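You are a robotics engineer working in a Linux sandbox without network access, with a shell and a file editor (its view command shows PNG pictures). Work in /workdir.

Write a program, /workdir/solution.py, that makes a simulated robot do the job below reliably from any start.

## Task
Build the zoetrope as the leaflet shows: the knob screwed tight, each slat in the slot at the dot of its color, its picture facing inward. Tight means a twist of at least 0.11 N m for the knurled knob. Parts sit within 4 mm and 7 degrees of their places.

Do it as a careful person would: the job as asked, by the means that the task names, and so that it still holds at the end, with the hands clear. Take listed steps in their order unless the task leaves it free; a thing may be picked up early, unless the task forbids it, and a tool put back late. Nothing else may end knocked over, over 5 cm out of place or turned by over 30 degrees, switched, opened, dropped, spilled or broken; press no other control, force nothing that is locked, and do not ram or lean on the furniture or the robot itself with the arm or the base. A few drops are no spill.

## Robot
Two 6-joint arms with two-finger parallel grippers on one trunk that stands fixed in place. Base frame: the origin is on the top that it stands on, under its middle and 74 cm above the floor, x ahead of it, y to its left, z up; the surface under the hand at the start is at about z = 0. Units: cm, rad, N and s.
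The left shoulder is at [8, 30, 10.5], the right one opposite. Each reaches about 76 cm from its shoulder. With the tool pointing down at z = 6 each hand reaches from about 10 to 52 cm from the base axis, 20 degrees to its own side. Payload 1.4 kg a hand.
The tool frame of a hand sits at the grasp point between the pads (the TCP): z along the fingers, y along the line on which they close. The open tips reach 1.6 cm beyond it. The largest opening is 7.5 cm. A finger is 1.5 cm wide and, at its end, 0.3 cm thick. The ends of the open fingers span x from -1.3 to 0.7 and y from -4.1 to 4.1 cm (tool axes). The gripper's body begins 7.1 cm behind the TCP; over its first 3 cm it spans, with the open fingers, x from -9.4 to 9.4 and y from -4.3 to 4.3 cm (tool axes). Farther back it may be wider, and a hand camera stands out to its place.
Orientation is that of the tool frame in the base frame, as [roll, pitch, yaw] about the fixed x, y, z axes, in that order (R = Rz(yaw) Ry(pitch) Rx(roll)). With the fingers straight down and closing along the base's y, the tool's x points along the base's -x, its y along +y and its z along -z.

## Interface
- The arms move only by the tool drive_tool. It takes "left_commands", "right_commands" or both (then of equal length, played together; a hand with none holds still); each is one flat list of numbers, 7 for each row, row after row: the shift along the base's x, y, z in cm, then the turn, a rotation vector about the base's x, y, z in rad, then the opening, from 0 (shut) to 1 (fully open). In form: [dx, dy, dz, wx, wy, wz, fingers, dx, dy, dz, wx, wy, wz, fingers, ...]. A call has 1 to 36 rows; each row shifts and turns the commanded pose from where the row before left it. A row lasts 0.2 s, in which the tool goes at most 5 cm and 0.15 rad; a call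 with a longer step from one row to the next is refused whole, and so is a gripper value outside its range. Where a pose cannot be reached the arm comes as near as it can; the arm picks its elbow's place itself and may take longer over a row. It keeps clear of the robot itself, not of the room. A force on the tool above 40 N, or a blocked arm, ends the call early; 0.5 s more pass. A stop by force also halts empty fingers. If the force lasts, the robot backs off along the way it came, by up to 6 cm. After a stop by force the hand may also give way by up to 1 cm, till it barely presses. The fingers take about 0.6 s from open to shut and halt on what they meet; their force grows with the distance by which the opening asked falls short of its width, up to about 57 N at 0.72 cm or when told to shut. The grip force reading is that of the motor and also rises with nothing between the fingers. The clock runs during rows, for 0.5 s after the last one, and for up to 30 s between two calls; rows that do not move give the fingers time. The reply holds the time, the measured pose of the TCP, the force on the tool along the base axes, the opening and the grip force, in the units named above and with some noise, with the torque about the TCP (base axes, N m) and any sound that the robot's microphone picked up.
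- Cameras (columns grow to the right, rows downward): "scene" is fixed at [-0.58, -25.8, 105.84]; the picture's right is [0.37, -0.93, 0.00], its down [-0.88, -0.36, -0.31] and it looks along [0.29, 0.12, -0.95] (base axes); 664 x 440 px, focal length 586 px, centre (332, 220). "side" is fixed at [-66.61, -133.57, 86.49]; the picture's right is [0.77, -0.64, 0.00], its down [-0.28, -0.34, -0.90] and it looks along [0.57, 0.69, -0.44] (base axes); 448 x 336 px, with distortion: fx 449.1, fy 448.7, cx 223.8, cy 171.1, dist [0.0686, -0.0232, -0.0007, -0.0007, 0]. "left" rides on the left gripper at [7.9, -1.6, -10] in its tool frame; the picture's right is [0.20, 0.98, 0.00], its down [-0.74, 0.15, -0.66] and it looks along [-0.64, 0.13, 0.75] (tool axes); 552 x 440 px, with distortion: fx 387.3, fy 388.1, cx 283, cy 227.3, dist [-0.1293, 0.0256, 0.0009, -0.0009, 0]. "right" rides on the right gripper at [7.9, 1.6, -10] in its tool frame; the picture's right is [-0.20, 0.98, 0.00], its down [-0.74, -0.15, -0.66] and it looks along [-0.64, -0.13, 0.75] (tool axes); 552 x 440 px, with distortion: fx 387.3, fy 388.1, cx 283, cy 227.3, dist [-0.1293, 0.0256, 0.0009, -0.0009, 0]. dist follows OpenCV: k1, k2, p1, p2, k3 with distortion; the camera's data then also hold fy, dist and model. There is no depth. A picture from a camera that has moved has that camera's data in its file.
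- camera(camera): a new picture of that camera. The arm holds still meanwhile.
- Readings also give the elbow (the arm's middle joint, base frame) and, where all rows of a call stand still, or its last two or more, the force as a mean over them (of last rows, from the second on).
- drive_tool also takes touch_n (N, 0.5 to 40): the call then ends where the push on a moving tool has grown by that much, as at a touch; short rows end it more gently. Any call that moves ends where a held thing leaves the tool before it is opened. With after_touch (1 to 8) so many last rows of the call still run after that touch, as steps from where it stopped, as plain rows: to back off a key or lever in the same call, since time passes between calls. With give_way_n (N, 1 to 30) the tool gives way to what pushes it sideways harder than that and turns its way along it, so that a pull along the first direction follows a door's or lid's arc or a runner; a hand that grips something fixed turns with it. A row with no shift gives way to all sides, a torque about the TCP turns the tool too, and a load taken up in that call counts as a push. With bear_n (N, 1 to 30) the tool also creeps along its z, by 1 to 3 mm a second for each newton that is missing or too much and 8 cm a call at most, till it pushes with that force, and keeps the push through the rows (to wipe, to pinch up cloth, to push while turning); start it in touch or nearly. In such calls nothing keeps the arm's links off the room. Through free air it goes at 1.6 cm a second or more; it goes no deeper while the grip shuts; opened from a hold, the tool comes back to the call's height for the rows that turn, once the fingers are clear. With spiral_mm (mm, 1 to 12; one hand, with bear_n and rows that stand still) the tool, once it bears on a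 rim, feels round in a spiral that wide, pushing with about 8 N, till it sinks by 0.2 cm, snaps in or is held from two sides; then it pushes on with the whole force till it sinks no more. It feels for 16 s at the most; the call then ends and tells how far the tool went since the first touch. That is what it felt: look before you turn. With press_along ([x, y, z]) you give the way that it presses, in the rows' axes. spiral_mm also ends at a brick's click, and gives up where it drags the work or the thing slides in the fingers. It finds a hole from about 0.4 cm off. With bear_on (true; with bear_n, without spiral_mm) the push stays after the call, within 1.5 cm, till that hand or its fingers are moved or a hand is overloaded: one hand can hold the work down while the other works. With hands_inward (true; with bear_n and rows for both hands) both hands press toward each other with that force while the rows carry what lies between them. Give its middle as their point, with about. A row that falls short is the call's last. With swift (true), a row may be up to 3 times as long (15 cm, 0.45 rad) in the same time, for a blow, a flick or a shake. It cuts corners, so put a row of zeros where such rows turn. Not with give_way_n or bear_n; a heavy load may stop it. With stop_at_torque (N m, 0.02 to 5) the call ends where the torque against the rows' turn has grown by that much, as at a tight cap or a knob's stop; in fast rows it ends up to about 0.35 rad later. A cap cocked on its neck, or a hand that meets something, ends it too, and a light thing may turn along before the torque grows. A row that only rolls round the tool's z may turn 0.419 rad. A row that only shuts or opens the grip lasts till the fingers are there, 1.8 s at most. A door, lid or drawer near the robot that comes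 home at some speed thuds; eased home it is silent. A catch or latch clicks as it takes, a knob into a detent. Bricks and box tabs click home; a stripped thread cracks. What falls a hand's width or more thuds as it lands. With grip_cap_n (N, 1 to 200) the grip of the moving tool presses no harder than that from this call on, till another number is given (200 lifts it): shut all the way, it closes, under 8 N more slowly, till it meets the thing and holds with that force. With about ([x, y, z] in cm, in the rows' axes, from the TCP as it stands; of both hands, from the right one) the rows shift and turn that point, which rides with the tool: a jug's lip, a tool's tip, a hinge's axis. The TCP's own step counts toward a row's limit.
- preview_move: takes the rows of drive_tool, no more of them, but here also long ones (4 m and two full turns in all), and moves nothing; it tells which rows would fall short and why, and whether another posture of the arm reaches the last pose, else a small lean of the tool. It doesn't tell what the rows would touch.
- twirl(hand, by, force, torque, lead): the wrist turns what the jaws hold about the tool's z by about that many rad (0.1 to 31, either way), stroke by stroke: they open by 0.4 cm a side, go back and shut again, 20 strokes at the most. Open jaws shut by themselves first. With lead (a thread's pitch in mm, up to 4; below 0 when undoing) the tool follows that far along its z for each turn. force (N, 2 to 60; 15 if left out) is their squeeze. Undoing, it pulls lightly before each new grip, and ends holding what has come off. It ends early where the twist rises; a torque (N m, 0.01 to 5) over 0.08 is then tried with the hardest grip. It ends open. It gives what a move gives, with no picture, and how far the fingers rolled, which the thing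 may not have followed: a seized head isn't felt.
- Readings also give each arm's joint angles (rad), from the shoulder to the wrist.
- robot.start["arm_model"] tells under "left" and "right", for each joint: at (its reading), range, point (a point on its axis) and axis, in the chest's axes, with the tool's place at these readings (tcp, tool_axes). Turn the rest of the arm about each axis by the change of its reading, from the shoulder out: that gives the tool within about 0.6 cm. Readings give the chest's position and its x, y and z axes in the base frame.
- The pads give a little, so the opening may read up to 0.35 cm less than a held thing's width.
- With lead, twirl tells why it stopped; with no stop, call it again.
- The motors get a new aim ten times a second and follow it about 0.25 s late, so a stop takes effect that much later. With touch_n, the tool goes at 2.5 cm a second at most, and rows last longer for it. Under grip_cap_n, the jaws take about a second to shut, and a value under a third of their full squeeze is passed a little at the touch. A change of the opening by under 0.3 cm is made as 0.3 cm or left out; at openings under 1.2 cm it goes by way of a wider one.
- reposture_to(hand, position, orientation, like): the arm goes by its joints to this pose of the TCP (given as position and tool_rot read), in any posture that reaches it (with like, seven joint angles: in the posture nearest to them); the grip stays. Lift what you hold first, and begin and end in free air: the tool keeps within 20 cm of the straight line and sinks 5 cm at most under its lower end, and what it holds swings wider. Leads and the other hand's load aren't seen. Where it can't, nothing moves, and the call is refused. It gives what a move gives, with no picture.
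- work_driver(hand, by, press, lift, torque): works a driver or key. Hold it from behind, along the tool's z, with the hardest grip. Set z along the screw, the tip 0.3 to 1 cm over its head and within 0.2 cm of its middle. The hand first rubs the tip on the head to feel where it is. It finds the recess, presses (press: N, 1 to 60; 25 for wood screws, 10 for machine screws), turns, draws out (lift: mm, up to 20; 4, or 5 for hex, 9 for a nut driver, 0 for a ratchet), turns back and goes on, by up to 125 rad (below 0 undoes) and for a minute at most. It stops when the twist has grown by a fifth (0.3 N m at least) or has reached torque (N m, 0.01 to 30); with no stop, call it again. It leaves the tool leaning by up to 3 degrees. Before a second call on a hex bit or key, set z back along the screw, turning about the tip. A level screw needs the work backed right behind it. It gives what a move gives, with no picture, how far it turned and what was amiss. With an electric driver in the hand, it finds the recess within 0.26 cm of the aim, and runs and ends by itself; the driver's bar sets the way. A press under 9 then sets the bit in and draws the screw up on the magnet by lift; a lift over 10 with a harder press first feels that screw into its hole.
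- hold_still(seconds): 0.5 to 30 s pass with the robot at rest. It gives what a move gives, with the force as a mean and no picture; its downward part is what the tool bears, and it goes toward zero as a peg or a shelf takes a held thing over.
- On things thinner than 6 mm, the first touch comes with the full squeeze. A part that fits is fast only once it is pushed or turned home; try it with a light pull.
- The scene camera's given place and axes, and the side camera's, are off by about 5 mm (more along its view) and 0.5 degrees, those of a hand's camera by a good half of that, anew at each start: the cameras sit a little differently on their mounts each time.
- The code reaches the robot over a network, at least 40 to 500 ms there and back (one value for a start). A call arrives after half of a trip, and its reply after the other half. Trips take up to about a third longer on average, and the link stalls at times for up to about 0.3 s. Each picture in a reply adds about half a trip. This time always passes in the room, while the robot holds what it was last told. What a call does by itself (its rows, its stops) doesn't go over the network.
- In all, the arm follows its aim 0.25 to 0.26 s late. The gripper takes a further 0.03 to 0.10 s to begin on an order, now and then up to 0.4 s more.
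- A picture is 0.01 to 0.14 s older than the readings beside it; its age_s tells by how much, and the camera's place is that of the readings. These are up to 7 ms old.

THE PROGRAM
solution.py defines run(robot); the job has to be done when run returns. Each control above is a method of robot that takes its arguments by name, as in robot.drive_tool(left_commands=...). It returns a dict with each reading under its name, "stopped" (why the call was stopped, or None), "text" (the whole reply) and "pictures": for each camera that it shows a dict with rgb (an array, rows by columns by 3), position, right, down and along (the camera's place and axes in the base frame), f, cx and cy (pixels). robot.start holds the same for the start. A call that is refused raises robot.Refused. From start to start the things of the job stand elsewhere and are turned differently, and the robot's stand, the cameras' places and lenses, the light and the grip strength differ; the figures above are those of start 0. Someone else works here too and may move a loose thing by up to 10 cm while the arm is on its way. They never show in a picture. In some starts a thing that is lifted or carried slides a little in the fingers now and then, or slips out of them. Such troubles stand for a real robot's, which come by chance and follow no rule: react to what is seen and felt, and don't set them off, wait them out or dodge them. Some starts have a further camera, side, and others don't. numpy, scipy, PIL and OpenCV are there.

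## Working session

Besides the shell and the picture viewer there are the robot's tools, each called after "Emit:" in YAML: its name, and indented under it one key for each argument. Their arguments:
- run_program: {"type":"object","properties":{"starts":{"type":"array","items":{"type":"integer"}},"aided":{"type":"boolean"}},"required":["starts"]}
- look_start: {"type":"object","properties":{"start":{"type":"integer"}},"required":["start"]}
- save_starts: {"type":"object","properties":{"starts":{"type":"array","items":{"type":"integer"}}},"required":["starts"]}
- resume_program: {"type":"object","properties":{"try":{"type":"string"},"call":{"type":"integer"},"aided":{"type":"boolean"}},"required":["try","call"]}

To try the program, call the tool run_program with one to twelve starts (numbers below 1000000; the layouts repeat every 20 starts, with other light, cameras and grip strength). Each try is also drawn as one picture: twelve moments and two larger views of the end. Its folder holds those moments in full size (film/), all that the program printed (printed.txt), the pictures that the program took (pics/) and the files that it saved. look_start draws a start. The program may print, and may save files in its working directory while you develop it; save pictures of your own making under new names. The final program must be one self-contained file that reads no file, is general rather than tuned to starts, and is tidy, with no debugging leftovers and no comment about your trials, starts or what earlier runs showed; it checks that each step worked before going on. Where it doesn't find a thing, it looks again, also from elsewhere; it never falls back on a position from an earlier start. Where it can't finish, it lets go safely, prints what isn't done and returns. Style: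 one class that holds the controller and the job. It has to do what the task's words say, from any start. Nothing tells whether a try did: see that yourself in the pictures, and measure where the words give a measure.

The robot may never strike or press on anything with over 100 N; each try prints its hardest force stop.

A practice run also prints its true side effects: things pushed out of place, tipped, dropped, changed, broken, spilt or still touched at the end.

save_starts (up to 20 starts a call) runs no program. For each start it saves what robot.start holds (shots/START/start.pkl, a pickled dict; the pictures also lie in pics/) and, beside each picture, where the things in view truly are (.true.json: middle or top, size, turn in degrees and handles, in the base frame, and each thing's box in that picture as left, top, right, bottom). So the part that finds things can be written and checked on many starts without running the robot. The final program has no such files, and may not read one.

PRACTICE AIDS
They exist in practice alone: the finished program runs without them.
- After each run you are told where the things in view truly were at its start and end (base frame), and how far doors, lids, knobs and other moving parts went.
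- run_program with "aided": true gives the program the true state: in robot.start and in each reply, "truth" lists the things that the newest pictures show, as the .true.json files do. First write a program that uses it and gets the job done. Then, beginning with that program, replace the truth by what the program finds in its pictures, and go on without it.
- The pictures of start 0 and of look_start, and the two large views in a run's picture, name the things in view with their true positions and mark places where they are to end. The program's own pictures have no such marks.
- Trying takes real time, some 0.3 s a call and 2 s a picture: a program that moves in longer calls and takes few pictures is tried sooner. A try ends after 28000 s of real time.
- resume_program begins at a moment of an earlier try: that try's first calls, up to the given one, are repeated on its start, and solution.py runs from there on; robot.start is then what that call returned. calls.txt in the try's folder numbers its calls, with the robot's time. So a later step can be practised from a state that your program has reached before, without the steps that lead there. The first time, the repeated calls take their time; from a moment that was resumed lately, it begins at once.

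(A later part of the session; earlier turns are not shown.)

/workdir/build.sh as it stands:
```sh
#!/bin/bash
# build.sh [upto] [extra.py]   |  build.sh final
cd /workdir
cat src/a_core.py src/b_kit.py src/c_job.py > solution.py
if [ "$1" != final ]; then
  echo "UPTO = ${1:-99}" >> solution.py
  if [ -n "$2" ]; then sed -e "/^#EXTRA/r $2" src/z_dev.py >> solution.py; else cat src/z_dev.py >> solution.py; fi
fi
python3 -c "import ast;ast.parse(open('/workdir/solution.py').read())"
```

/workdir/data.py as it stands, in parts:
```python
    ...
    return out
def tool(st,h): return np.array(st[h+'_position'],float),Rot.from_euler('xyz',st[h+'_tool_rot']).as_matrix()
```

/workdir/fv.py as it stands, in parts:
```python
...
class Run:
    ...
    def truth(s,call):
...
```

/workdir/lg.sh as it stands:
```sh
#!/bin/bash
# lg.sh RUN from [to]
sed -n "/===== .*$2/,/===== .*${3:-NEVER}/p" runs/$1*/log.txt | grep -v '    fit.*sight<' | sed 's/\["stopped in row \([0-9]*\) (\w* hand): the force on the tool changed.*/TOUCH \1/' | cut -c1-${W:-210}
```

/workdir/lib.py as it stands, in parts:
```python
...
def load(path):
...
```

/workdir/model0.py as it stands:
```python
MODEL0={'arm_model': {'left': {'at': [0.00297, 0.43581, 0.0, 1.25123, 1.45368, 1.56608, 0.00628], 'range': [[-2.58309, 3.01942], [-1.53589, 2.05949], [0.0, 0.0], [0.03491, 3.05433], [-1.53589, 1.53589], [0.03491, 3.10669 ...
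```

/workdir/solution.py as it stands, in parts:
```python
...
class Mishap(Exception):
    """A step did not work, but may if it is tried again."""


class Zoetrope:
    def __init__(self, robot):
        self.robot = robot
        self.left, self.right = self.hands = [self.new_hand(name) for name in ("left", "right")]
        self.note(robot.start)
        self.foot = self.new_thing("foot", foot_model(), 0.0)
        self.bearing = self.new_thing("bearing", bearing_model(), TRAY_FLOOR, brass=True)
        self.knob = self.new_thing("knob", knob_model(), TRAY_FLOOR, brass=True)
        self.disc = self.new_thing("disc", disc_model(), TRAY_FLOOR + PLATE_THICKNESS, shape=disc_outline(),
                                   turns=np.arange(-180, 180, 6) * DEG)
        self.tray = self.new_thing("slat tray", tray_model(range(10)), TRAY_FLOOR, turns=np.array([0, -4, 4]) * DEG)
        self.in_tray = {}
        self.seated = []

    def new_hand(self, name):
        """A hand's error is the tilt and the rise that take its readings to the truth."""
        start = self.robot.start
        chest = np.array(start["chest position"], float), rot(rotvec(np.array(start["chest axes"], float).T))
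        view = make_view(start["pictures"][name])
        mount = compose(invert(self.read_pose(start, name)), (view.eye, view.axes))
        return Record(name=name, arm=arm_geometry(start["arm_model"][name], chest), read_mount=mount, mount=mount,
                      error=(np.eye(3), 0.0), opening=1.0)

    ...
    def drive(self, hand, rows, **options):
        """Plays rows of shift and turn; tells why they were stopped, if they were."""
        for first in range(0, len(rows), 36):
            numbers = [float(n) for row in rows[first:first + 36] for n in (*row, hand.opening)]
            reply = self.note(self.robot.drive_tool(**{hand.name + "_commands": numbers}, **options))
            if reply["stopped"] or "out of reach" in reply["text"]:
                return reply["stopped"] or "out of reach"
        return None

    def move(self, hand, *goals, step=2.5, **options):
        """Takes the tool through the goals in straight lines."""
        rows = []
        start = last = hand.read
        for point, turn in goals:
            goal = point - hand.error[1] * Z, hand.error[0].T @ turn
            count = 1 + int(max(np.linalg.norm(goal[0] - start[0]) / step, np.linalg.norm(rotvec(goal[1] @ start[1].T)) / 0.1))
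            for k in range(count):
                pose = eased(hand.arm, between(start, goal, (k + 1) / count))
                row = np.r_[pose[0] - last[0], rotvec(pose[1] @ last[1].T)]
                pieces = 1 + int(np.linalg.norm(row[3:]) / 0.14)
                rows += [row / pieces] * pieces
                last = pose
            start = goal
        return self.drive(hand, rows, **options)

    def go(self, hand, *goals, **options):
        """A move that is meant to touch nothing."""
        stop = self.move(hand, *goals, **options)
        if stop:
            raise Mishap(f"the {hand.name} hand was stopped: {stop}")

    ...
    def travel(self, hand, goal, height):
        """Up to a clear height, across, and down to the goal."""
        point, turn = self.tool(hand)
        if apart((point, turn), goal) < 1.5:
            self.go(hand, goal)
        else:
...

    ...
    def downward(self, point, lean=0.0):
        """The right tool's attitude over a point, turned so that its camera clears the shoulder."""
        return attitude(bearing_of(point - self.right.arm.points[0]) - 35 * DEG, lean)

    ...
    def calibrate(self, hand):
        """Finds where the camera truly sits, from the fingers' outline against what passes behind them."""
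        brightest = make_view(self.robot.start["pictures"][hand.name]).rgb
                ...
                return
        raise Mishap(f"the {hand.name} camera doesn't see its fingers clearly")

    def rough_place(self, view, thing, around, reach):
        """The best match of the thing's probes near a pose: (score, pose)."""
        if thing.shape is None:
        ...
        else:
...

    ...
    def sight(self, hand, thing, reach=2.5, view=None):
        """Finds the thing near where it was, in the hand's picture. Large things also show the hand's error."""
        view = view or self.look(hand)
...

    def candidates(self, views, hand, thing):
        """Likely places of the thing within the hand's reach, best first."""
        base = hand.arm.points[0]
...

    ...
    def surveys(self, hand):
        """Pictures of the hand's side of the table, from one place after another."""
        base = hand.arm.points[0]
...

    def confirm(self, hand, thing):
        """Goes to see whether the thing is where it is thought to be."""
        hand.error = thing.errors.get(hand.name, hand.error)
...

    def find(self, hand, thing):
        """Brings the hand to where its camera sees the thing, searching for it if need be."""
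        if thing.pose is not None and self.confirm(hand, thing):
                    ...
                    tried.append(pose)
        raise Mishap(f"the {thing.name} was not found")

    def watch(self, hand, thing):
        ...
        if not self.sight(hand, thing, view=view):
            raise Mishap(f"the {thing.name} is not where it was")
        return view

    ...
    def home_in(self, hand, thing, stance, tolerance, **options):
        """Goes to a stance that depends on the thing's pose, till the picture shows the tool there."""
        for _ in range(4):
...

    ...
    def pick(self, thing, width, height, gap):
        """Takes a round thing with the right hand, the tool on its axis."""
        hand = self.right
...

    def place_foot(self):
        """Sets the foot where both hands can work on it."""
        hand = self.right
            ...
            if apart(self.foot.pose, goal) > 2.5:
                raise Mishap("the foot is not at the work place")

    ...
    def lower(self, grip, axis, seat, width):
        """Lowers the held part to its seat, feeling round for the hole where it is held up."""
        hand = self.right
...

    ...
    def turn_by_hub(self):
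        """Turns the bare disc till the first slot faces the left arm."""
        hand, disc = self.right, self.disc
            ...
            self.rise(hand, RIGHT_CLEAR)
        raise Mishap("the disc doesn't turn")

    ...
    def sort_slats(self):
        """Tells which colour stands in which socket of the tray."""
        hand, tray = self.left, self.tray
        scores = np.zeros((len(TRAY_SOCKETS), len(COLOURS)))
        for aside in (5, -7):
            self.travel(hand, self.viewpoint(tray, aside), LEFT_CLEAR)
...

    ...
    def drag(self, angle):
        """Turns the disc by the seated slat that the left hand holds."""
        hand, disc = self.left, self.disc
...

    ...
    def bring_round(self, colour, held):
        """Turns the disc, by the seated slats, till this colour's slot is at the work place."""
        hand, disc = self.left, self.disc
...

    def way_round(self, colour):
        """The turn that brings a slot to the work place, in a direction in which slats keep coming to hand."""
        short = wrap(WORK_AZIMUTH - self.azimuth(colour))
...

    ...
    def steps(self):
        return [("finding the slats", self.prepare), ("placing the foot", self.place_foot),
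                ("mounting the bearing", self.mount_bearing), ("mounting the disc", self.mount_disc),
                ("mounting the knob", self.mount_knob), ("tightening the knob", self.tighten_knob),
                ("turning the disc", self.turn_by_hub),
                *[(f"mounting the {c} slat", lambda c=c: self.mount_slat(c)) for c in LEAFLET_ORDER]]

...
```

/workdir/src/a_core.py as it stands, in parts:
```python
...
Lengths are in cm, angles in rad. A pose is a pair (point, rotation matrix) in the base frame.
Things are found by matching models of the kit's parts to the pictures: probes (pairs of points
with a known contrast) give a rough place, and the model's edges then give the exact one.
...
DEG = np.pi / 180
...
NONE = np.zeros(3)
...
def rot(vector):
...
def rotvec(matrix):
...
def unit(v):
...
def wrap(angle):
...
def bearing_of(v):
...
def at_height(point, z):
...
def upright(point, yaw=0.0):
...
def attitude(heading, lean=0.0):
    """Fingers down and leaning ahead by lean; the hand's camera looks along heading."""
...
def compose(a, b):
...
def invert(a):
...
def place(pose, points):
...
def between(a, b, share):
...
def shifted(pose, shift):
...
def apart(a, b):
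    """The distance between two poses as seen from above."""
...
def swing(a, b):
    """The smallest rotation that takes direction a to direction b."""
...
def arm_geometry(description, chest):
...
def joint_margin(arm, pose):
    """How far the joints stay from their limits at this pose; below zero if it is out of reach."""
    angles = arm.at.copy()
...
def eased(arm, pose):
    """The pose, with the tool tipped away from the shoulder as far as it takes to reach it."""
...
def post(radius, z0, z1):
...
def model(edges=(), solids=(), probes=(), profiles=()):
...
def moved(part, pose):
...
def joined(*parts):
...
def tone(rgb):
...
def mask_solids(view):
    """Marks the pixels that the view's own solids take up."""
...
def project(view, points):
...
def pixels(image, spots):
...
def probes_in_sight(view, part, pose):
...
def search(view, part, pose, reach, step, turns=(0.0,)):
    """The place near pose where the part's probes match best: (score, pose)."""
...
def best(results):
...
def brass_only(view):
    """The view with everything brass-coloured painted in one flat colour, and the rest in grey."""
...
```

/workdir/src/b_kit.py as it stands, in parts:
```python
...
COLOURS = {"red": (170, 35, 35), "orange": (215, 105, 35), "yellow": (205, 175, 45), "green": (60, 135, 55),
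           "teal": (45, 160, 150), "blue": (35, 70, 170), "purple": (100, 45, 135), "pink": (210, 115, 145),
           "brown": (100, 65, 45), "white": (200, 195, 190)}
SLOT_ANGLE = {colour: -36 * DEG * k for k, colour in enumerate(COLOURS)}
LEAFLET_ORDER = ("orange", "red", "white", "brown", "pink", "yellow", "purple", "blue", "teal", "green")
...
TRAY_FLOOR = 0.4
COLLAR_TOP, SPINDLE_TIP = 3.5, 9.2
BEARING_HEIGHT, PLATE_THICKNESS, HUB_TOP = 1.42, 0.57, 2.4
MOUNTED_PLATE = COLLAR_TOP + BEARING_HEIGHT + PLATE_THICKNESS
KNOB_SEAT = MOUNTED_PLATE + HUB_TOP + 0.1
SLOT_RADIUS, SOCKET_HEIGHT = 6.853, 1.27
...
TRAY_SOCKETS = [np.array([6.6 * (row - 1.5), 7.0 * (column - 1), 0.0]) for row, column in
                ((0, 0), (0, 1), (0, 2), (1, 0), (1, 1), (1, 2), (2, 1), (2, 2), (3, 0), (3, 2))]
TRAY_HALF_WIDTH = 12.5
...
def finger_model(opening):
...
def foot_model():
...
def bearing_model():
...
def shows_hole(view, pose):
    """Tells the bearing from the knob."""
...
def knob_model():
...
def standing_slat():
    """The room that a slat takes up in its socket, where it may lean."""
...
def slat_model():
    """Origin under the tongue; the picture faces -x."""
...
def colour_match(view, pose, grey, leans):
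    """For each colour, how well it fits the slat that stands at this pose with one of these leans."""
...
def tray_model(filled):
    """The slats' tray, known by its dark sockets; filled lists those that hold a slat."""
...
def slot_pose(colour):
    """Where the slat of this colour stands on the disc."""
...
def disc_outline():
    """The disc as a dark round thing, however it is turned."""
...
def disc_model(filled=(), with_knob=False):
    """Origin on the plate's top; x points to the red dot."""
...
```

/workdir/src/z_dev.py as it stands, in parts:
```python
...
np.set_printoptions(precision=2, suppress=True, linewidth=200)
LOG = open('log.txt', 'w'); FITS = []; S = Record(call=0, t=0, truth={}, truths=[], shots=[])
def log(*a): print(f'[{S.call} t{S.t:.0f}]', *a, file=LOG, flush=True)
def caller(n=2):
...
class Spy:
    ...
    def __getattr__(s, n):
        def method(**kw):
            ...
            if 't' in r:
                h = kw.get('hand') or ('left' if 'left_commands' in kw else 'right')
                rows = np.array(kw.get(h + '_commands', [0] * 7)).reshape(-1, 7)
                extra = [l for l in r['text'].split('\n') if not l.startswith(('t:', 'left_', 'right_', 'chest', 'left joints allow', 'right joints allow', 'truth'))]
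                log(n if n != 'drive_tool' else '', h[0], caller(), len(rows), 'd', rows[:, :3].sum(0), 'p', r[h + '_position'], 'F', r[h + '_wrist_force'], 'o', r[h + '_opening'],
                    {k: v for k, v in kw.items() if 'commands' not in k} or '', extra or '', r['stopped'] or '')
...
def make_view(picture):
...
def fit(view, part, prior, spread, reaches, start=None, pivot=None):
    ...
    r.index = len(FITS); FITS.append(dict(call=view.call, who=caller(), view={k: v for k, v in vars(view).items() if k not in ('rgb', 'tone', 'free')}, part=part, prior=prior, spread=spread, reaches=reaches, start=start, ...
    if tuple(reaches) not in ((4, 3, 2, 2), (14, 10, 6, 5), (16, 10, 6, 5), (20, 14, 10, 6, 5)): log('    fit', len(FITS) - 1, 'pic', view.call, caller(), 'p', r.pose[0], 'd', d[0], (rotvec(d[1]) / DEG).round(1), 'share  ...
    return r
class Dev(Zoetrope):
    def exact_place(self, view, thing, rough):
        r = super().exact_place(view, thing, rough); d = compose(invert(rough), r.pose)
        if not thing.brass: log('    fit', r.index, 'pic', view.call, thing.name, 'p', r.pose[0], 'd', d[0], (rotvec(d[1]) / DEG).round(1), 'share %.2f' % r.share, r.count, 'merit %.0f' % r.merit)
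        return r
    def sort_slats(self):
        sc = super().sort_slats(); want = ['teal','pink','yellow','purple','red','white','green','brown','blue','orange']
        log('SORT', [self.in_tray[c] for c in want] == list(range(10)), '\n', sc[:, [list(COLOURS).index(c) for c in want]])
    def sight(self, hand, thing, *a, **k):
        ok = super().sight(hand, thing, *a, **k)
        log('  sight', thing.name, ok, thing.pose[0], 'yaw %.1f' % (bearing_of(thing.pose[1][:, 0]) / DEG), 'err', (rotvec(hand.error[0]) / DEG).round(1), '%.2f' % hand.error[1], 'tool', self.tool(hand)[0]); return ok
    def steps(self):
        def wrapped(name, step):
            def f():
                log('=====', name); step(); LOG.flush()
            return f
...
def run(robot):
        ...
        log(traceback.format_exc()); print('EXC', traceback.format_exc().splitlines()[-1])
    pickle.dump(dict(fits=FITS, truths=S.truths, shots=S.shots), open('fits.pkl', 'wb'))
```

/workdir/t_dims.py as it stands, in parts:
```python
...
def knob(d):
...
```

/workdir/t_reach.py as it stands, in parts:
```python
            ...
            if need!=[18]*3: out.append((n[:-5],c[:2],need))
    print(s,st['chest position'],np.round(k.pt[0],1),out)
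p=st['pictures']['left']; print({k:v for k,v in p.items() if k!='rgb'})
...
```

```bash
cd /workdir && cat > src/c_job.py <<'E'


# ---------------------------------------------------------------- the job

WORK_X = 20.0
RIGHT_CLEAR, LEFT_CLEAR, SLAT_CLEAR = 13.0, 18.0, 20.5
SLAT_GRIP = np.array([0, 0.2, 8.4]), attitude(-90 * DEG, 21 * DEG)
KNOB_TORQUE = 0.16
WORK_AZIMUTH, DRAG_RANGE = 50 * DEG, (10 * DEG, 84 * DEG)
ATTEMPTS = 5

# How far a pose may be off, as three shifts and three turns.
LARGE = np.array([2, 2, 0.7, 0.06, 0.06, 0.1])
SMALL = np.array([1, 1, 0.25, 0.02, 0.02, 0.001])
HELD_ROUND = np.array([0.2, 0.2, 0.5, 0.03, 0.03, 0.05])
HELD_SLAT = np.array([0.1, 0.1, 0.8, 0.015, 0.02, 0.01])


class Mishap(Exception):
    """A step did not work, but may if it is tried again."""


class Zoetrope:
    def __init__(self, robot):
        self.robot = robot
        self.left, self.right = self.hands = self.new_hand("left", LEFT_CLEAR), self.new_hand("right", RIGHT_CLEAR)
        self.note(robot.start)
        self.foot = self.new_thing("foot", foot_model(), 0.0, 0.81)
        self.bearing = self.new_thing("bearing", bearing_model(), TRAY_FLOOR, 2.55, brass=True)
        self.knob = self.new_thing("knob", knob_model(), TRAY_FLOOR, 2.55, brass=True)
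        self.disc = self.new_thing("disc", disc_model(), TRAY_FLOOR + PLATE_THICKNESS, 3.35, shape=disc_outline(),
                                   turns=np.arange(-180, 180, 6) * DEG)
        self.tray = self.new_thing("slat tray", tray_model(range(10)), TRAY_FLOOR, turns=np.array([0, -4, 4]) * DEG)
        self.slat = self.new_thing("slat", slat_model(), TRAY_FLOOR, 0.4)
        self.sockets = {}
        self.in_tray = list(COLOURS)
        self.seated = []

    def new_hand(self, name, clear):
        """A hand's error is the turn and the rise that take its readings to the truth."""
        start = self.robot.start
        chest = np.array(start["chest position"], float), rot(rotvec(np.array(start["chest axes"], float).T))
        view = make_view(start["pictures"][name])
        mount = compose(invert(self.read_pose(start, name)), (view.eye, view.axes))
        return Record(name=name, arm=arm_geometry(start["arm_model"][name], chest), read_mount=mount, mount=mount,
                      error=(np.eye(3), 0.0), opening=1.0, load=None, clear=clear)

    @staticmethod
    def new_thing(name, part, height, width=None, brass=False, shape=None, turns=(0.0,)):
        """A thing keeps, for each hand, the error that this hand had near it."""
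        return Record(name=name, part=part, height=height, width=width, brass=brass, shape=shape, turns=turns,
                      pose=None, errors={}, released=False)

    # ------------------------------------------------------------ moving

    @staticmethod
    def read_pose(reply, name):
        return np.array(reply[name + "_position"], float), Rotation.from_euler("xyz", reply[name + "_tool_rot"]).as_matrix()

    def note(self, reply):
        for hand in self.hands:
            hand.read = self.read_pose(reply, hand.name)
            hand.gap = reply[hand.name + "_opening"]
        return reply

    @staticmethod
    def tool(hand):
        return hand.read[0] + hand.error[1] * Z, hand.error[0] @ hand.read[1]

    def drive(self, hand, rows, **options):
        """Plays rows of shift and turn; tells why they were stopped, if they were."""
        for first in range(0, len(rows), 36):
            numbers = [float(n) for row in rows[first:first + 36] for n in (*row, hand.opening)]
            reply = self.note(self.robot.drive_tool(**{hand.name + "_commands": numbers}, **options))
            if reply["stopped"] or "out of reach" in reply["text"]:
                return reply["stopped"] or "out of reach"
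        return None

    def move(self, hand, *goals, step=2.5, **options):
        """Takes the tool through the goals in straight lines."""
        rows = []
        start = last = hand.read
        for point, turn in goals:
            goal = point - hand.error[1] * Z, hand.error[0].T @ turn
            count = 1 + int(max(np.linalg.norm(goal[0] - start[0]) / step, np.linalg.norm(rotvec(goal[1] @ start[1].T)) / 0.1))
            for k in range(count):
                pose = eased(hand.arm, between(start, goal, (k + 1) / count))
                row = np.r_[pose[0] - last[0], rotvec(pose[1] @ last[1].T)]
                pieces = 1 + int(np.linalg.norm(row[3:]) / 0.14)
                rows += [row / pieces] * pieces
                last = pose
            start = goal
        return self.drive(hand, rows, **options)

    def go(self, hand, *goals, **options):
        """A move that is meant to touch nothing."""
        stop = self.move(hand, *goals, **options)
        if hand.load:
            self.check_hold(hand)
        if stop:
            raise Mishap(f"the {hand.name} hand was stopped: {stop}")

    def rise(self, hand, height, **options):
        point, turn = self.tool(hand)
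        if point[2] < height - 0.3:
            self.go(hand, (at_height(point, height), turn), **options)

    def travel(self, hand, goal, height=None):
        """Up to a clear height, across, and down to the goal."""
        point, turn = self.tool(hand)
        height = height or hand.clear
        if apart((point, turn), goal) < 1.5:
            self.go(hand, goal)
        else:
            self.go(hand, (at_height(point, max(height, point[2])), turn),
                    (at_height(goal[0], max(height, goal[0][2])), goal[1]), goal)

    def fingers(self, hand, gap, **options):
        hand.opening = gap / 7.5
        self.drive(hand, [np.zeros(6)] * 3, **options)

    @staticmethod
    def feels(hand, thing):
        return max(thing.width - 0.45, 0.4 * thing.width) < hand.gap < thing.width + 0.3

    def grasp(self, hand, thing, **options):
        self.fingers(hand, 0, **options)
        if not self.feels(hand, thing):
            raise Mishap(f"the {hand.name} hand missed the {thing.name}")

    def take(self, hand, thing, pose, put_back):
        self.grasp(hand, thing)
        grip = compose(invert(self.tool(hand)), pose)
        hand.load = Record(thing=thing, first_grip=grip, grip=grip, put_back=put_back)

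    def held(self, hand):
        return compose(self.tool(hand), hand.load.grip)

    def check_hold(self, hand):
        thing = hand.load.thing
        if not self.feels(hand, thing):
            hand.load, thing.released = None, True
            raise Mishap(f"the {thing.name} slipped out of the {hand.name} hand")

    def release(self, hand):
        """Opens a little and goes straight up."""
        hand.load = None
        if hand.opening == 0:
            self.fingers(hand, hand.gap + 1.8, grip_cap_n=200)
        self.rise(hand, hand.clear)

    def downward(self, point):
        """The right tool's attitude over a point, turned so that its camera clears the shoulder."""
        return attitude(bearing_of(point - self.right.arm.points[0]) - 35 * DEG)

    def over(self, thing, height, back=0.0):
        turn = self.downward(thing.pose[0])
        return at_height(thing.pose[0], height) + back * turn[:, 0], turn

    def park(self, hand):
        side = 1 if hand is self.left else -1
        self.travel(hand, (hand.arm.points[0] * [1, 1, 0] + [24, side * 16, 19], attitude(side * 20 * DEG, 10 * DEG)), 19)

    # ------------------------------------------------------------ seeing

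    def picture(self, camera):
        return make_view(self.robot.camera(camera=camera)["pictures"][camera])

    def look(self, hand):
        view = self.picture(hand.name)
        hand.read = compose((view.eye, view.axes), invert(hand.read_mount))
        self.aim_view(hand, view)
        if hand.load:
            self.follow_load(hand, view)
        mask_solids(view)
        return view

    def aim_view(self, hand, view):
        tool = self.tool(hand)
        view.eye, view.axes = compose(tool, hand.mount)
        view.pivot = tool[0]
        view.solids = moved(finger_model(hand.gap), tool).solids

    def follow_load(self, hand, view):
        """Finds where the held part is now, for it may have slid in the fingers."""
        thing = hand.load.thing
        prior = compose(self.tool(hand), hand.load.first_grip)
        spread = HELD_SLAT if thing is self.slat else HELD_ROUND
        if thing.brass:
            starts = [fit(brass_only(view), thing.part, prior, spread, (20, 14, 10, 6, 5)).pose]
        else:
            starts = [shifted(prior, -slide * prior[1][:, 2]) for slide in np.arange(0, 1.6, 0.3)]
        found = best(fit(view, thing.part, prior, spread, (4, 3, 2, 2), start) for start in starts)
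        if found.share > 0.5:
            hand.load.grip = compose(invert(self.tool(hand)), found.pose)
        view.solids += moved(model(solids=[post(1.4, 0, 2)]) if thing.brass else thing.part, self.held(hand)).solids
        return found

    def calibrate(self, hand):
        """Finds where the camera truly sits, from the fingers' outline against what passes behind them."""
        brightest = make_view(self.robot.start["pictures"][hand.name]).rgb
        part = finger_model(hand.gap)
        part.solids = part.solids[1:]
        for shift in (NONE, -6 * X, 6 * Y, -6 * Y + 4 * X):
            if shift.any():
                self.go(hand, shifted(self.tool(hand), shift))
            view = self.picture(hand.name)
            view.rgb = brightest = np.where((view.rgb.sum(2) > brightest.sum(2))[..., None], view.rgb, brightest)
            view.tone = tone(cv2.GaussianBlur(view.rgb, (0, 0), 0.8))
            view.eye, view.axes = hand.read_mount
            start = max((search(view, part, upright(z * Z), 0.9, 0.06) for z in np.arange(-0.8, 0.81, 0.1)),
                        key=lambda found: found[0])[1]
            found = fit(view, part, upright(NONE), [0.3] * 3 + [0.005] * 3, (5, 3, 2), start)
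            if found.share > 0.8:
                hand.mount = compose(invert(found.pose), hand.read_mount)
                return
        raise Mishap(f"the {hand.name} camera doesn't see its fingers clearly")

    @staticmethod
    def rough_place(view, thing, around, reach):
        """The best match of the thing's probes near a pose: (score, pose)."""
        if thing.shape is None:
            return search(view, thing.part, around, reach, 0.35, thing.turns)
        return search(view, thing.part, search(view, thing.shape, around, reach, 0.5)[1], 1.3, 0.3, thing.turns)

    def exact_place(self, view, thing, rough):
        if thing.brass:
            start = fit(brass_only(view), thing.part, rough, SMALL, (16, 10, 6, 5)).pose
            return fit(view, thing.part, rough, SMALL, (2, 2), start)
        point, turn = fit(view, thing.part, rough, LARGE, (14, 10, 6, 5), pivot=view.pivot).pose
        ahead = unit(at_height(point - view.eye, 0))
        tilts = [a * np.cross(Z, ahead) for a in (0, 0.022, -0.022, 0.045, -0.045)] + [0.03 * ahead, -0.03 * ahead]
        starts = [rough] + [(point, rot(tilt) @ turn) for tilt in tilts]
        return best(fit(view, thing.part, rough, LARGE, (4, 3, 2, 2), start, view.pivot) for start in starts)

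    def sight(self, hand, thing, view, reach=2.5):
        """Finds the thing near where it was, in the hand's picture. Large things also show the hand's error."""
        found = self.exact_place(view, thing, thing.pose)
        if found.share < 0.7:
            found = best([found, self.exact_place(view, thing, self.rough_place(view, thing, thing.pose, reach)[1])])
        if found.share < 0.5 or found.count < 25:
            return False
        point, turn = found.pose
        if not thing.brass:
            tilt = swing(turn[:, 2], Z)
            point, turn = view.pivot + tilt @ (point - view.pivot), tilt @ turn
            hand.error = tilt @ hand.error[0], hand.error[1] + thing.height - point[2]
            point = at_height(point, thing.height)
            self.aim_view(hand, view)
        thing.pose = upright(point, bearing_of(turn[:, 0]))
        thing.errors[hand.name] = hand.error
        return True

    def watch(self, hand, thing):
        view = self.look(hand)
        if not self.sight(hand, thing, view):
            raise Mishap(f"the {thing.name} is not where it was")
        return view

    def recall(self, hand, thing):
        hand.error = thing.errors.get(hand.name, hand.error)

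    def candidates(self, views, hand, thing):
        """Likely places of the thing within the hand's reach, best first."""
        base = hand.arm.points[0]
        tiles = [upright([base[0] + x, base[1] + y, thing.height]) for x in (9, 21, 33) for y in range(-30, 31, 12)]
        found = [self.rough_place(view, thing, tile, 6.2) for view in views for tile in tiles]
        return [pose for score, pose in sorted(found, key=lambda result: -result[0])
                if score > 0.33 and 10 < apart(pose, [base]) < 48]

    def viewpoint(self, hand, thing, aside=0.0):
        if thing is self.tray:
            return compose(thing.pose, (np.array([aside, 11.0, 17.0]), attitude(-90 * DEG - aside * 3 * DEG, 8 * DEG)))
        if hand is self.left:
            return compose(upright(thing.pose[0], WORK_AZIMUTH), shifted(SLAT_GRIP, SLOT_RADIUS * X + 5 * Z))
        return self.over(thing, RIGHT_CLEAR, back=2.0)

    def surveys(self, hand):
        """Pictures of the hand's side of the table, from one place after another."""
        base = hand.arm.points[0]
        inward = 1 if hand is self.right else -1
        yield self.look(hand), self.picture("scene")
        for azimuth in np.array([35, 0, -35, 65]) * inward * DEG:
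            point = at_height(base + rot(azimuth * Z) @ (22 * X), 20)
            self.travel(hand, (point, attitude(azimuth - 20 * DEG, 10 * DEG)), 20)
            yield self.look(hand), self.picture("scene")

    def confirm(self, hand, thing):
        """Goes to see whether the thing is where it is thought to be."""
        self.recall(hand, thing)
        self.travel(hand, self.viewpoint(hand, thing))
        view = self.look(hand)
        if not self.sight(hand, thing, view, 3.5):
            return False
        if thing is self.bearing and not shows_hole(view, thing.pose):
            self.knob.pose, self.knob.errors = thing.pose, dict(thing.errors)
            return False
        return True

    def find(self, hand, thing):
        """Brings the hand to where its camera sees the thing, searching for it if need be."""
        if thing.pose is not None and self.confirm(hand, thing):
            return
        tried = []
        for views in self.surveys(hand):
            enough = len(tried) + 3
            for pose in self.candidates(views, hand, thing):
                if len(tried) < enough and all(apart(pose, other) > 3 for other in tried):
                    thing.pose = pose
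                    if self.confirm(hand, thing):
                        return
                    tried.append(pose)
        raise Mishap(f"the {thing.name} was not found")

    def home_in(self, hand, thing, stance, tolerance, **options):
        """Goes to a stance that depends on the thing's pose, till the picture shows the tool there."""
        for _ in range(5):
            self.go(hand, stance(), **options)
            self.watch(hand, thing)
            if apart(self.tool(hand), stance()) < tolerance:
                return
        if apart(self.tool(hand), stance()) > tolerance + 0.3:
            raise Mishap(f"the {hand.name} hand doesn't get to the {thing.name}")

    # ------------------------------------------------------------ foot, bearing, disc and knob

    def prepare(self):
        for hand in self.hands:
            self.park(hand)
            self.calibrate(hand)

    def pick(self, thing, height):
        """Takes a round thing with the right hand, the tool on its axis."""
        hand = self.right
        hand.opening = max(thing.width + 2.2, 4.0) / 7.5
        self.find(hand, thing)
        self.home_in(hand, thing, lambda: self.over(thing, (SPINDLE_TIP if thing is self.foot else height) + 2.5), 0.4)
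        self.home_in(hand, thing, lambda: self.over(thing, height), 0.12, touch_n=12)
        source = thing.pose

        def put_back():
            self.recall(hand, thing)
            self.travel(hand, self.carrying(source, source[0][2] + 1.5), hand.clear + 1)
            self.move(hand, self.carrying(source, source[0][2] - 0.5), step=0.5, touch_n=8)

        self.take(hand, thing, source, put_back)

    def carrying(self, place, height):
        """The right tool's pose that holds its part upright over a place."""
        point, axes = self.right.load.grip
        turn = self.downward(place[0])
        turn = swing(turn @ axes[:, 2], Z) @ turn
        return at_height(place[0], height) - turn @ point, turn

    def place_foot(self):
        """Sets the foot where both hands can work on it."""
        hand, foot = self.right, self.foot
        goal = upright([WORK_X, min(self.tray.pose[0][1] - TRAY_HALF_WIDTH - 9, -7), 0])
        self.find(hand, foot)
        if apart(foot.pose, goal) < 1.5:
            return
        self.pick(foot, 6.0)
        hand.load.put_back = lambda: self.move(hand, (at_height(self.tool(hand)[0], point[2] - 0.2), turn), step=0.4)
        point, turn = self.tool(hand)
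        self.go(hand, (point + 1.8 * Z, turn), step=0.6)
        self.go(hand, (at_height(goal[0], point[2] + 1.3), turn), step=1.2)
        hand.load.put_back()
        foot.pose = upright(at_height(self.tool(hand)[0], 0))
        self.release(hand)
        self.find(hand, foot)
        if apart(foot.pose, goal) > 2.5:
            raise Mishap("the foot is not at the work place")

    def lower(self, seat):
        """Lowers the held part to its seat, feeling round for the hole where it is held up."""
        hand = self.right
        for _ in range(3):
            drop = self.held(hand)[0][2] - seat + 0.9
            touched = self.move(hand, shifted(self.tool(hand), -drop * Z), step=0.5, touch_n=8)
            self.check_hold(hand)
            self.look(hand)
            above = self.held(hand)[0][2] - seat
            if not touched or above < -0.45:
                break
            if above < 0.3:
                return
            self.drive(hand, [np.zeros(6)] * 2, bear_n=8, spiral_mm=6)
        raise Mishap(f"the {hand.load.thing.name} doesn't go onto the spindle")

    def sits(self, thing, axis, seat):
        """Whether the picture shows the part on the spindle, at the height of its seat."""
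        hand = self.right
        self.recall(hand, axis)
        self.travel(hand, self.viewpoint(hand, axis))
        view = self.look(hand)
        rough = upright(at_height(axis.pose[0], seat))
        if not thing.brass:
            rough = self.rough_place(view, thing, rough, 1.0)[1]
        found = self.exact_place(view, thing, rough)
        if found.share < 0.6 or apart(found.pose, rough) > 1 or abs(found.pose[0][2] - seat) > 0.4:
            return False
        thing.pose, thing.height = upright(at_height(found.pose[0], seat), bearing_of(found.pose[1][:, 0])), seat
        thing.errors = dict(axis.errors)
        return True

    def mount(self, thing, grip_height, axis, seat):
        """Puts a part onto the spindle; axis is the thing that shows where the spindle is."""
        hand = self.right
        if thing.released and self.sits(thing, axis, seat):
            return
        self.find(hand, axis)
        self.home_in(hand, axis, lambda: self.over(axis, SPINDLE_TIP + 3), 0.3)
        underside = PLATE_THICKNESS if thing is self.disc else 0
        if thing.brass:
            thing.errors.setdefault(hand.name, self.disc.tray_error)
        self.pick(thing, grip_height)
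        self.rise(hand, 5.5)
        self.look(hand)
        self.recall(hand, axis)
        self.travel(hand, self.carrying(axis.pose, SPINDLE_TIP + underside + 1.8), hand.clear + 1)
        for _ in range(5):
            if thing.brass:
                self.watch(hand, axis)
            else:
                self.look(hand)
            goal = self.carrying(axis.pose, SPINDLE_TIP + underside + 0.4)
            if apart(goal, self.tool(hand)) < 0.1 and abs(goal[0][2] - self.tool(hand)[0][2]) < 0.3:
                break
            self.go(hand, goal)
        self.lower(seat)
        self.release(hand)
        thing.released = True
        if not self.sits(thing, axis, seat):
            raise Mishap(f"the {thing.name} is not seen on the spindle")

    def mount_bearing(self):
        self.find(self.right, self.disc)
        self.disc.tray_error = self.right.error
        self.mount(self.bearing, TRAY_FLOOR + 1.9, self.foot, COLLAR_TOP)
        self.foot.part = joined(self.foot.part, model(solids=[post(1.3, COLLAR_TOP, COLLAR_TOP + BEARING_HEIGHT)]))

    def mount_disc(self):
        self.mount(self.disc, TRAY_FLOOR + 2.6, self.foot, MOUNTED_PLATE)

    def mount_knob(self):
        self.mount(self.knob, TRAY_FLOOR + 1.9, self.disc, THREAD_START)
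        self.disc.part = disc_model(with_knob=True)

    def tighten_knob(self):
        hand, disc = self.right, self.disc
        self.find(hand, disc)
        for turns in range(12):
            self.home_in(hand, disc, lambda: self.over(disc, max(THREAD_START - 0.16 * turns, KNOB_SEAT) + 1.9), 0.15, touch_n=12)
            reply = self.note(self.robot.twirl(hand=hand.name, by=10, force=15, torque=KNOB_TORQUE, lead=1.0))
            self.fingers(hand, 4.8)
            if "twist" in (reply["stopped"] or ""):
                self.rise(hand, hand.clear)
                if self.sits(self.knob, disc, KNOB_SEAT):
                    return
                break
        raise Mishap("the knob is not tight on its seat")

    def azimuth(self, colour):
        return wrap(bearing_of(self.disc.pose[1][:, 0]) + SLOT_ANGLE[colour])

    def turn_by_hub(self):
        """Turns the bare disc till the first slot faces the left arm."""
        hand, disc = self.right, self.disc
        for _ in range(5):
            hand.opening = 5.5 / 7.5
            self.find(hand, disc)
            needed = wrap(WORK_AZIMUTH - self.azimuth(LEAFLET_ORDER[0]))
            if abs(needed) < 6 * DEG:
                self.park(hand)
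                return
            angle = np.clip(needed, -100 * DEG, 100 * DEG)
            turn = rot((35 * DEG - angle / 2) * Z) @ self.downward(disc.pose[0])
            self.home_in(hand, disc, lambda: (at_height(disc.pose[0], hand.clear - 1), turn), 0.4)
            self.home_in(hand, disc, lambda: (at_height(disc.pose[0], MOUNTED_PLATE + 2.9), turn), 0.15, touch_n=12)
            self.grasp(hand, disc, grip_cap_n=20)
            self.go(hand, (self.tool(hand)[0], rot(angle * Z) @ turn))
            disc.pose = disc.pose[0], rot(angle * Z) @ disc.pose[1]
            self.release(hand)
        raise Mishap("the disc doesn't turn")

    # ------------------------------------------------------------ slats

    def colour_scores(self, view):
        """How well each colour fits the slat in each of the tray's sockets."""
        tray = self.tray
        sockets = [compose(tray.pose, upright(spot)) for spot in TRAY_SOCKETS]
        grey = np.median(pixels(view.tone, project(view, probes_in_sight(view, tray.part, tray.pose)[:, 1])), axis=0)
        fingers, scores = view.solids, []
        for socket in sockets:
            view.solids = fingers + [moved(standing_slat(), other).solids[0] for other in sockets if other is not socket]
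            scores.append(colour_match(view, socket, grey, np.linspace(-7, 7, 21) * DEG))
        return np.array(scores)

    def sort_slats(self):
        """Tells which colour stands in which socket of the tray.

        How the tray seems to shift between the two views also shows the hand's error about the vertical.
        """
        hand, tray = self.left, self.tray
        self.find(hand, tray)
        scores, seen = 0, []
        for aside in (6, -7):
            self.travel(hand, self.viewpoint(hand, tray, aside))
            scores = scores + self.colour_scores(self.watch(hand, tray))
            seen.append((self.tool(hand)[0], tray.pose[0]))
        self.sockets = {list(COLOURS)[colour]: k for k, colour in enumerate(linear_sum_assignment(-scores)[1])}
        walked, drift = np.subtract(seen[1], seen[0])
        turn = rot(np.clip(wrap(bearing_of(walked) - bearing_of(walked - drift)), -0.12, 0.12) * Z)
        tray.errors[hand.name] = hand.error = turn @ hand.error[0], hand.error[1]
        self.watch(hand, tray)
        self.park(hand)
        return scores

    def socket(self, colour):
        return compose(self.tray.pose, upright(TRAY_SOCKETS[self.sockets[colour]]))

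    def slot(self, colour):
        return compose(self.disc.pose, slot_pose(colour))

    def update_models(self):
        self.tray.part = tray_model([self.sockets[colour] for colour in self.in_tray])
        self.disc.part = disc_model(self.seated, True)

    def reach_slat(self, holder, socket, gap):
        """Sets the open fingers round the top of the slat that stands in the socket."""
        hand = self.left
        hand.opening = gap / 7.5
        self.recall(hand, holder)

        def stance(above):
            return shifted(compose(socket(), SLAT_GRIP), above * Z)

        self.travel(hand, stance(4.3))
        if not self.sight(hand, holder, self.look(hand)):
            self.find(hand, holder)
            self.travel(hand, stance(4.3))
            self.watch(hand, holder)
        if apart(self.tool(hand), stance(0)) > 0.5:
            self.home_in(hand, holder, lambda: stance(4.3), 0.3)
        self.home_in(hand, holder, lambda: stance(0), 0.15, touch_n=12)

    def take_slat(self, colour):
        hand = self.left
        self.reach_slat(self.tray, lambda: self.socket(colour), 3.6)

        def put_back():
            self.insert_slat(self.tray, lambda: self.socket(colour), 0)
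            self.in_tray.append(colour)
            self.update_models()

        point, axes = compose(invert(self.tool(hand)), self.socket(colour))
        between_pads = point * [1, 0, 1], swing(axes[:, 0], np.sign(axes[1, 0]) * Y) @ axes
        self.take(hand, self.slat, self.socket(colour), put_back)
        hand.load.first_grip = hand.load.grip = between_pads
        self.in_tray.remove(colour)
        self.update_models()
        self.go(hand, shifted(self.tool(hand), 2.2 * Z), step=0.6)

    def insert_slat(self, holder, socket, outside):
        """Stands the held slat in a socket, coming from so far outside it."""
        hand = self.left
        self.recall(hand, holder)

        def stance(out, above):
            return compose(compose(socket(), upright([out, 0, SOCKET_HEIGHT + above])), invert(hand.load.grip))

        self.travel(hand, stance(outside, 2.2), SLAT_CLEAR)
        self.watch(hand, holder)
        self.home_in(hand, holder, lambda: stance(0.6 * outside, 1.2), 0.5)
        for _ in range(5):
            self.home_in(hand, holder, lambda: stance(0, 0.6), 0.08)
            self.move(hand, shifted(self.tool(hand), -(SOCKET_HEIGHT + 1.3) * Z), step=0.4, touch_n=8)
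            self.check_hold(hand)
            self.watch(hand, holder)
            if abs(self.held(hand)[0][2] - holder.height) < 0.4 and apart(self.held(hand), socket()) < 0.4:
                return
            self.rise(hand, stance(0, 0.6)[0][2])
        raise Mishap(f"the slat doesn't go into the {holder.name}")

    def drag(self, angle):
        """Turns the disc by the seated slat that the left hand holds."""
        hand, disc = self.left, self.disc
        axis = upright(disc.pose[0])
        local = compose(invert(axis), shifted(self.tool(hand), 0.15 * Z))
        count = 1 + int(abs(angle) / (5 * DEG))
        disc.pose = disc.pose[0], rot(angle * Z) @ disc.pose[1]
        self.go(hand, *[compose(upright(axis[0], angle * (k + 1) / count), local) for k in range(count)])

    def way_round(self, colour):
        """The turn that brings a slot to the work place, in a direction in which slats keep coming to hand."""
        short = wrap(WORK_AZIMUTH - self.azimuth(colour))
        for angle in (short, short - np.sign(short) * 2 * np.pi):
            if all(self.within_reach(share * angle) for share in np.linspace(0, 1, 30)):
                return angle
        return short

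    def within_reach(self, turn=0.0):
        return [c for c in self.seated if DRAG_RANGE[0] - 3 * DEG < wrap(self.azimuth(c) + turn) < DRAG_RANGE[1] + 5 * DEG]

    def drag_towards(self, colour, by):
        hand = self.left
        now = self.azimuth(by)
        self.drag(np.clip(now + self.way_round(colour), *DRAG_RANGE) - now)
        self.release(hand)
        self.watch(hand, self.disc)

    def bring_round(self, colour):
        """Turns the disc, by the seated slats, till this colour's slot is at the work place."""
        for _ in range(8):
            if abs(wrap(WORK_AZIMUTH - self.azimuth(colour))) < 12 * DEG:
                return
            if not self.within_reach():
                break
            handle = (min if self.way_round(colour) > 0 else max)(self.within_reach(), key=self.azimuth)
            self.reach_slat(self.disc, lambda: self.slot(handle), 2.8)
            self.grasp(self.left, self.slat)
            self.drag_towards(colour, handle)
        raise Mishap("the disc doesn't turn")

    def mount_slat(self, colour):
        hand = self.left
        if colour in self.seated:
            return
        if not hand.load:
            if colour not in self.in_tray:
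                raise Mishap(f"the {colour} slat is lost")
            self.bring_round(colour)
            self.take_slat(colour)
        self.insert_slat(self.disc, lambda: self.slot(colour), 2.5)
        hand.load = None
        self.seated.append(colour)
        self.update_models()
        following = [c for c in LEAFLET_ORDER if c not in self.seated]
        if following:
            self.drag_towards(following[0], colour)
        else:
            self.release(hand)

    # ------------------------------------------------------------ the whole job

    def steps(self):
        return [("calibrating the cameras", self.prepare), ("sorting the slats", self.sort_slats),
                ("placing the foot", self.place_foot), ("mounting the bearing", self.mount_bearing),
                ("mounting the disc", self.mount_disc), ("mounting the knob", self.mount_knob),
                ("tightening the knob", self.tighten_knob), ("turning the disc", self.turn_by_hub),
                *[(f"mounting the {c} slat", lambda c=c: self.mount_slat(c)) for c in LEAFLET_ORDER]]

    def free_hands(self):
        """Puts back what the hands hold and takes them up and out of the work."""
        for hand in self.hands:
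            if hand.load:
                hand.load.put_back()
            self.release(hand)

    def attempt(self, name, step):
        try:
            step()
            return True
        except (Mishap, self.robot.Refused) as trouble:
            print(f"{name}: {trouble}")
            return False

    def complete(self, name, step):
        for _ in range(ATTEMPTS):
            if self.attempt(name, step):
                return True
            self.attempt("freeing the hands", self.free_hands)
        return False

    def run(self):
        left_over = self.steps()
        while left_over and self.complete(*left_over[0]):
            left_over.pop(0)
        for hand in self.hands:
            self.attempt("clearing away", lambda: self.park(hand))
        print("Not done: " + ", ".join(name for name, _ in left_over) if left_over else "The zoetrope is built.")


def run(robot):
    Zoetrope(robot).run()
E
sed -i 's/^KNOB_SEAT = .*/KNOB_SEAT, THREAD_START = 8.0, 8.65/' src/b_kit.py
python3 - <<'E'
p='/workdir/src/z_dev.py'; s=open(p).read()
s=s.replace('''        log('SORT', [self.in_tray[c] for c in want] == list(range(10)), '\\n', sc[:, [list(COLOURS).index(c) for c in want]])''','''        ok = [self.sockets[c] for c in want] == list(range(10)); log('SORT', ok, '\\n', sc[:, [list(COLOURS).index(c) for c in want]])
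        if not ok: print('SORT WRONG'); self.sockets = dict(zip(want, range(10)))
    def follow_load(self, hand, view):
        r = super().follow_load(hand, view); d = compose(invert(hand.load.first_grip), hand.load.grip)
        EVENTS.append(dict(kind='load', call=view.call, index=r.index, name=hand.load.thing.name, step=S.step, tool=self.tool(hand), first=hand.load.first_grip, grip=hand.load.grip))
        log('  load', r.index, 'pic', view.call, hand.load.thing.name, 'p', self.held(hand)[0], 'd', d[0], (rotvec(d[1]) / DEG).round(1), 'share %.2f' % r.share, r.count)
    def sits(self, thing, axis, seat):
        ok = super().sits(thing, axis, seat); r = S.last; log('  sits', thing.name, ok, r.pose[0], 'seat', seat, 'share %.2f' % r.share); return ok
    def attempt(self, name, step):
        def f():
            try: step()
            except (Mishap, self.robot.Refused) as e: log('MISHAP', name, e); raise
        return super().attempt(name, f)''')
s=s.replace('''        if not thing.brass: log('    fit', r.index''','''        S.last = r
        if not thing.brass: log('    fit', r.index''')
s=s.replace('''    def sight(self, hand, thing, *a, **k):
        ok = super().sight(hand, thing, *a, **k)
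        log('  sight', thing.name, ok,''','''    def sight(self, hand, thing, view, *a, **k):
        n = len(FITS); ok = super().sight(hand, thing, view, *a, **k)
        r = max((f['result'] for f in FITS[n:] if f['reaches'][-1] == 2), key=lambda r: r.merit)
        EVENTS.append(dict(kind='sight', call=view.call, index=r.index, name=thing.name, ok=ok, step=S.step, tool=self.tool(hand), pose=thing.pose, error=hand.error, hand=hand.name, who=caller()))
        log('  sight', r.index, thing.name, ok, '%.2f' % r.share, r.count,''')
s=s.replace("log('=====', name); step()","S.step = name; log('=====', name); step()")
s=s.replace("FITS = []; S = Record(","FITS = []; EVENTS = []; S = Record(step='', ")
s=s.replace("dict(fits=FITS, ","dict(fits=FITS, events=EVENTS, ")
s=s.replace("    pickle.dump(","""    keep = {e['index'] for e in EVENTS}
    for i, f in enumerate(FITS):
        if i not in keep and 'calibrate' not in f['who'] and 'sits' not in f['who']: FITS[i] = None
    pickle.dump(""")
s=s.replace("if tuple(reaches) not in ((4, 3, 2, 2), (14, 10, 6, 5), (16, 10, 6, 5), (20, 14, 10, 6, 5)): log","if 'calibrate' in caller(): log")
s=s.replace("        if not thing.brass: log('    fit', r.index","        if 0: log('    fit', r.index")
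open(p,'w').write(s)
E
sed -i "s/ | grep -v '    fit.\*sight<'//" lg.sh; ./build.sh
```

```text
(no output)
```

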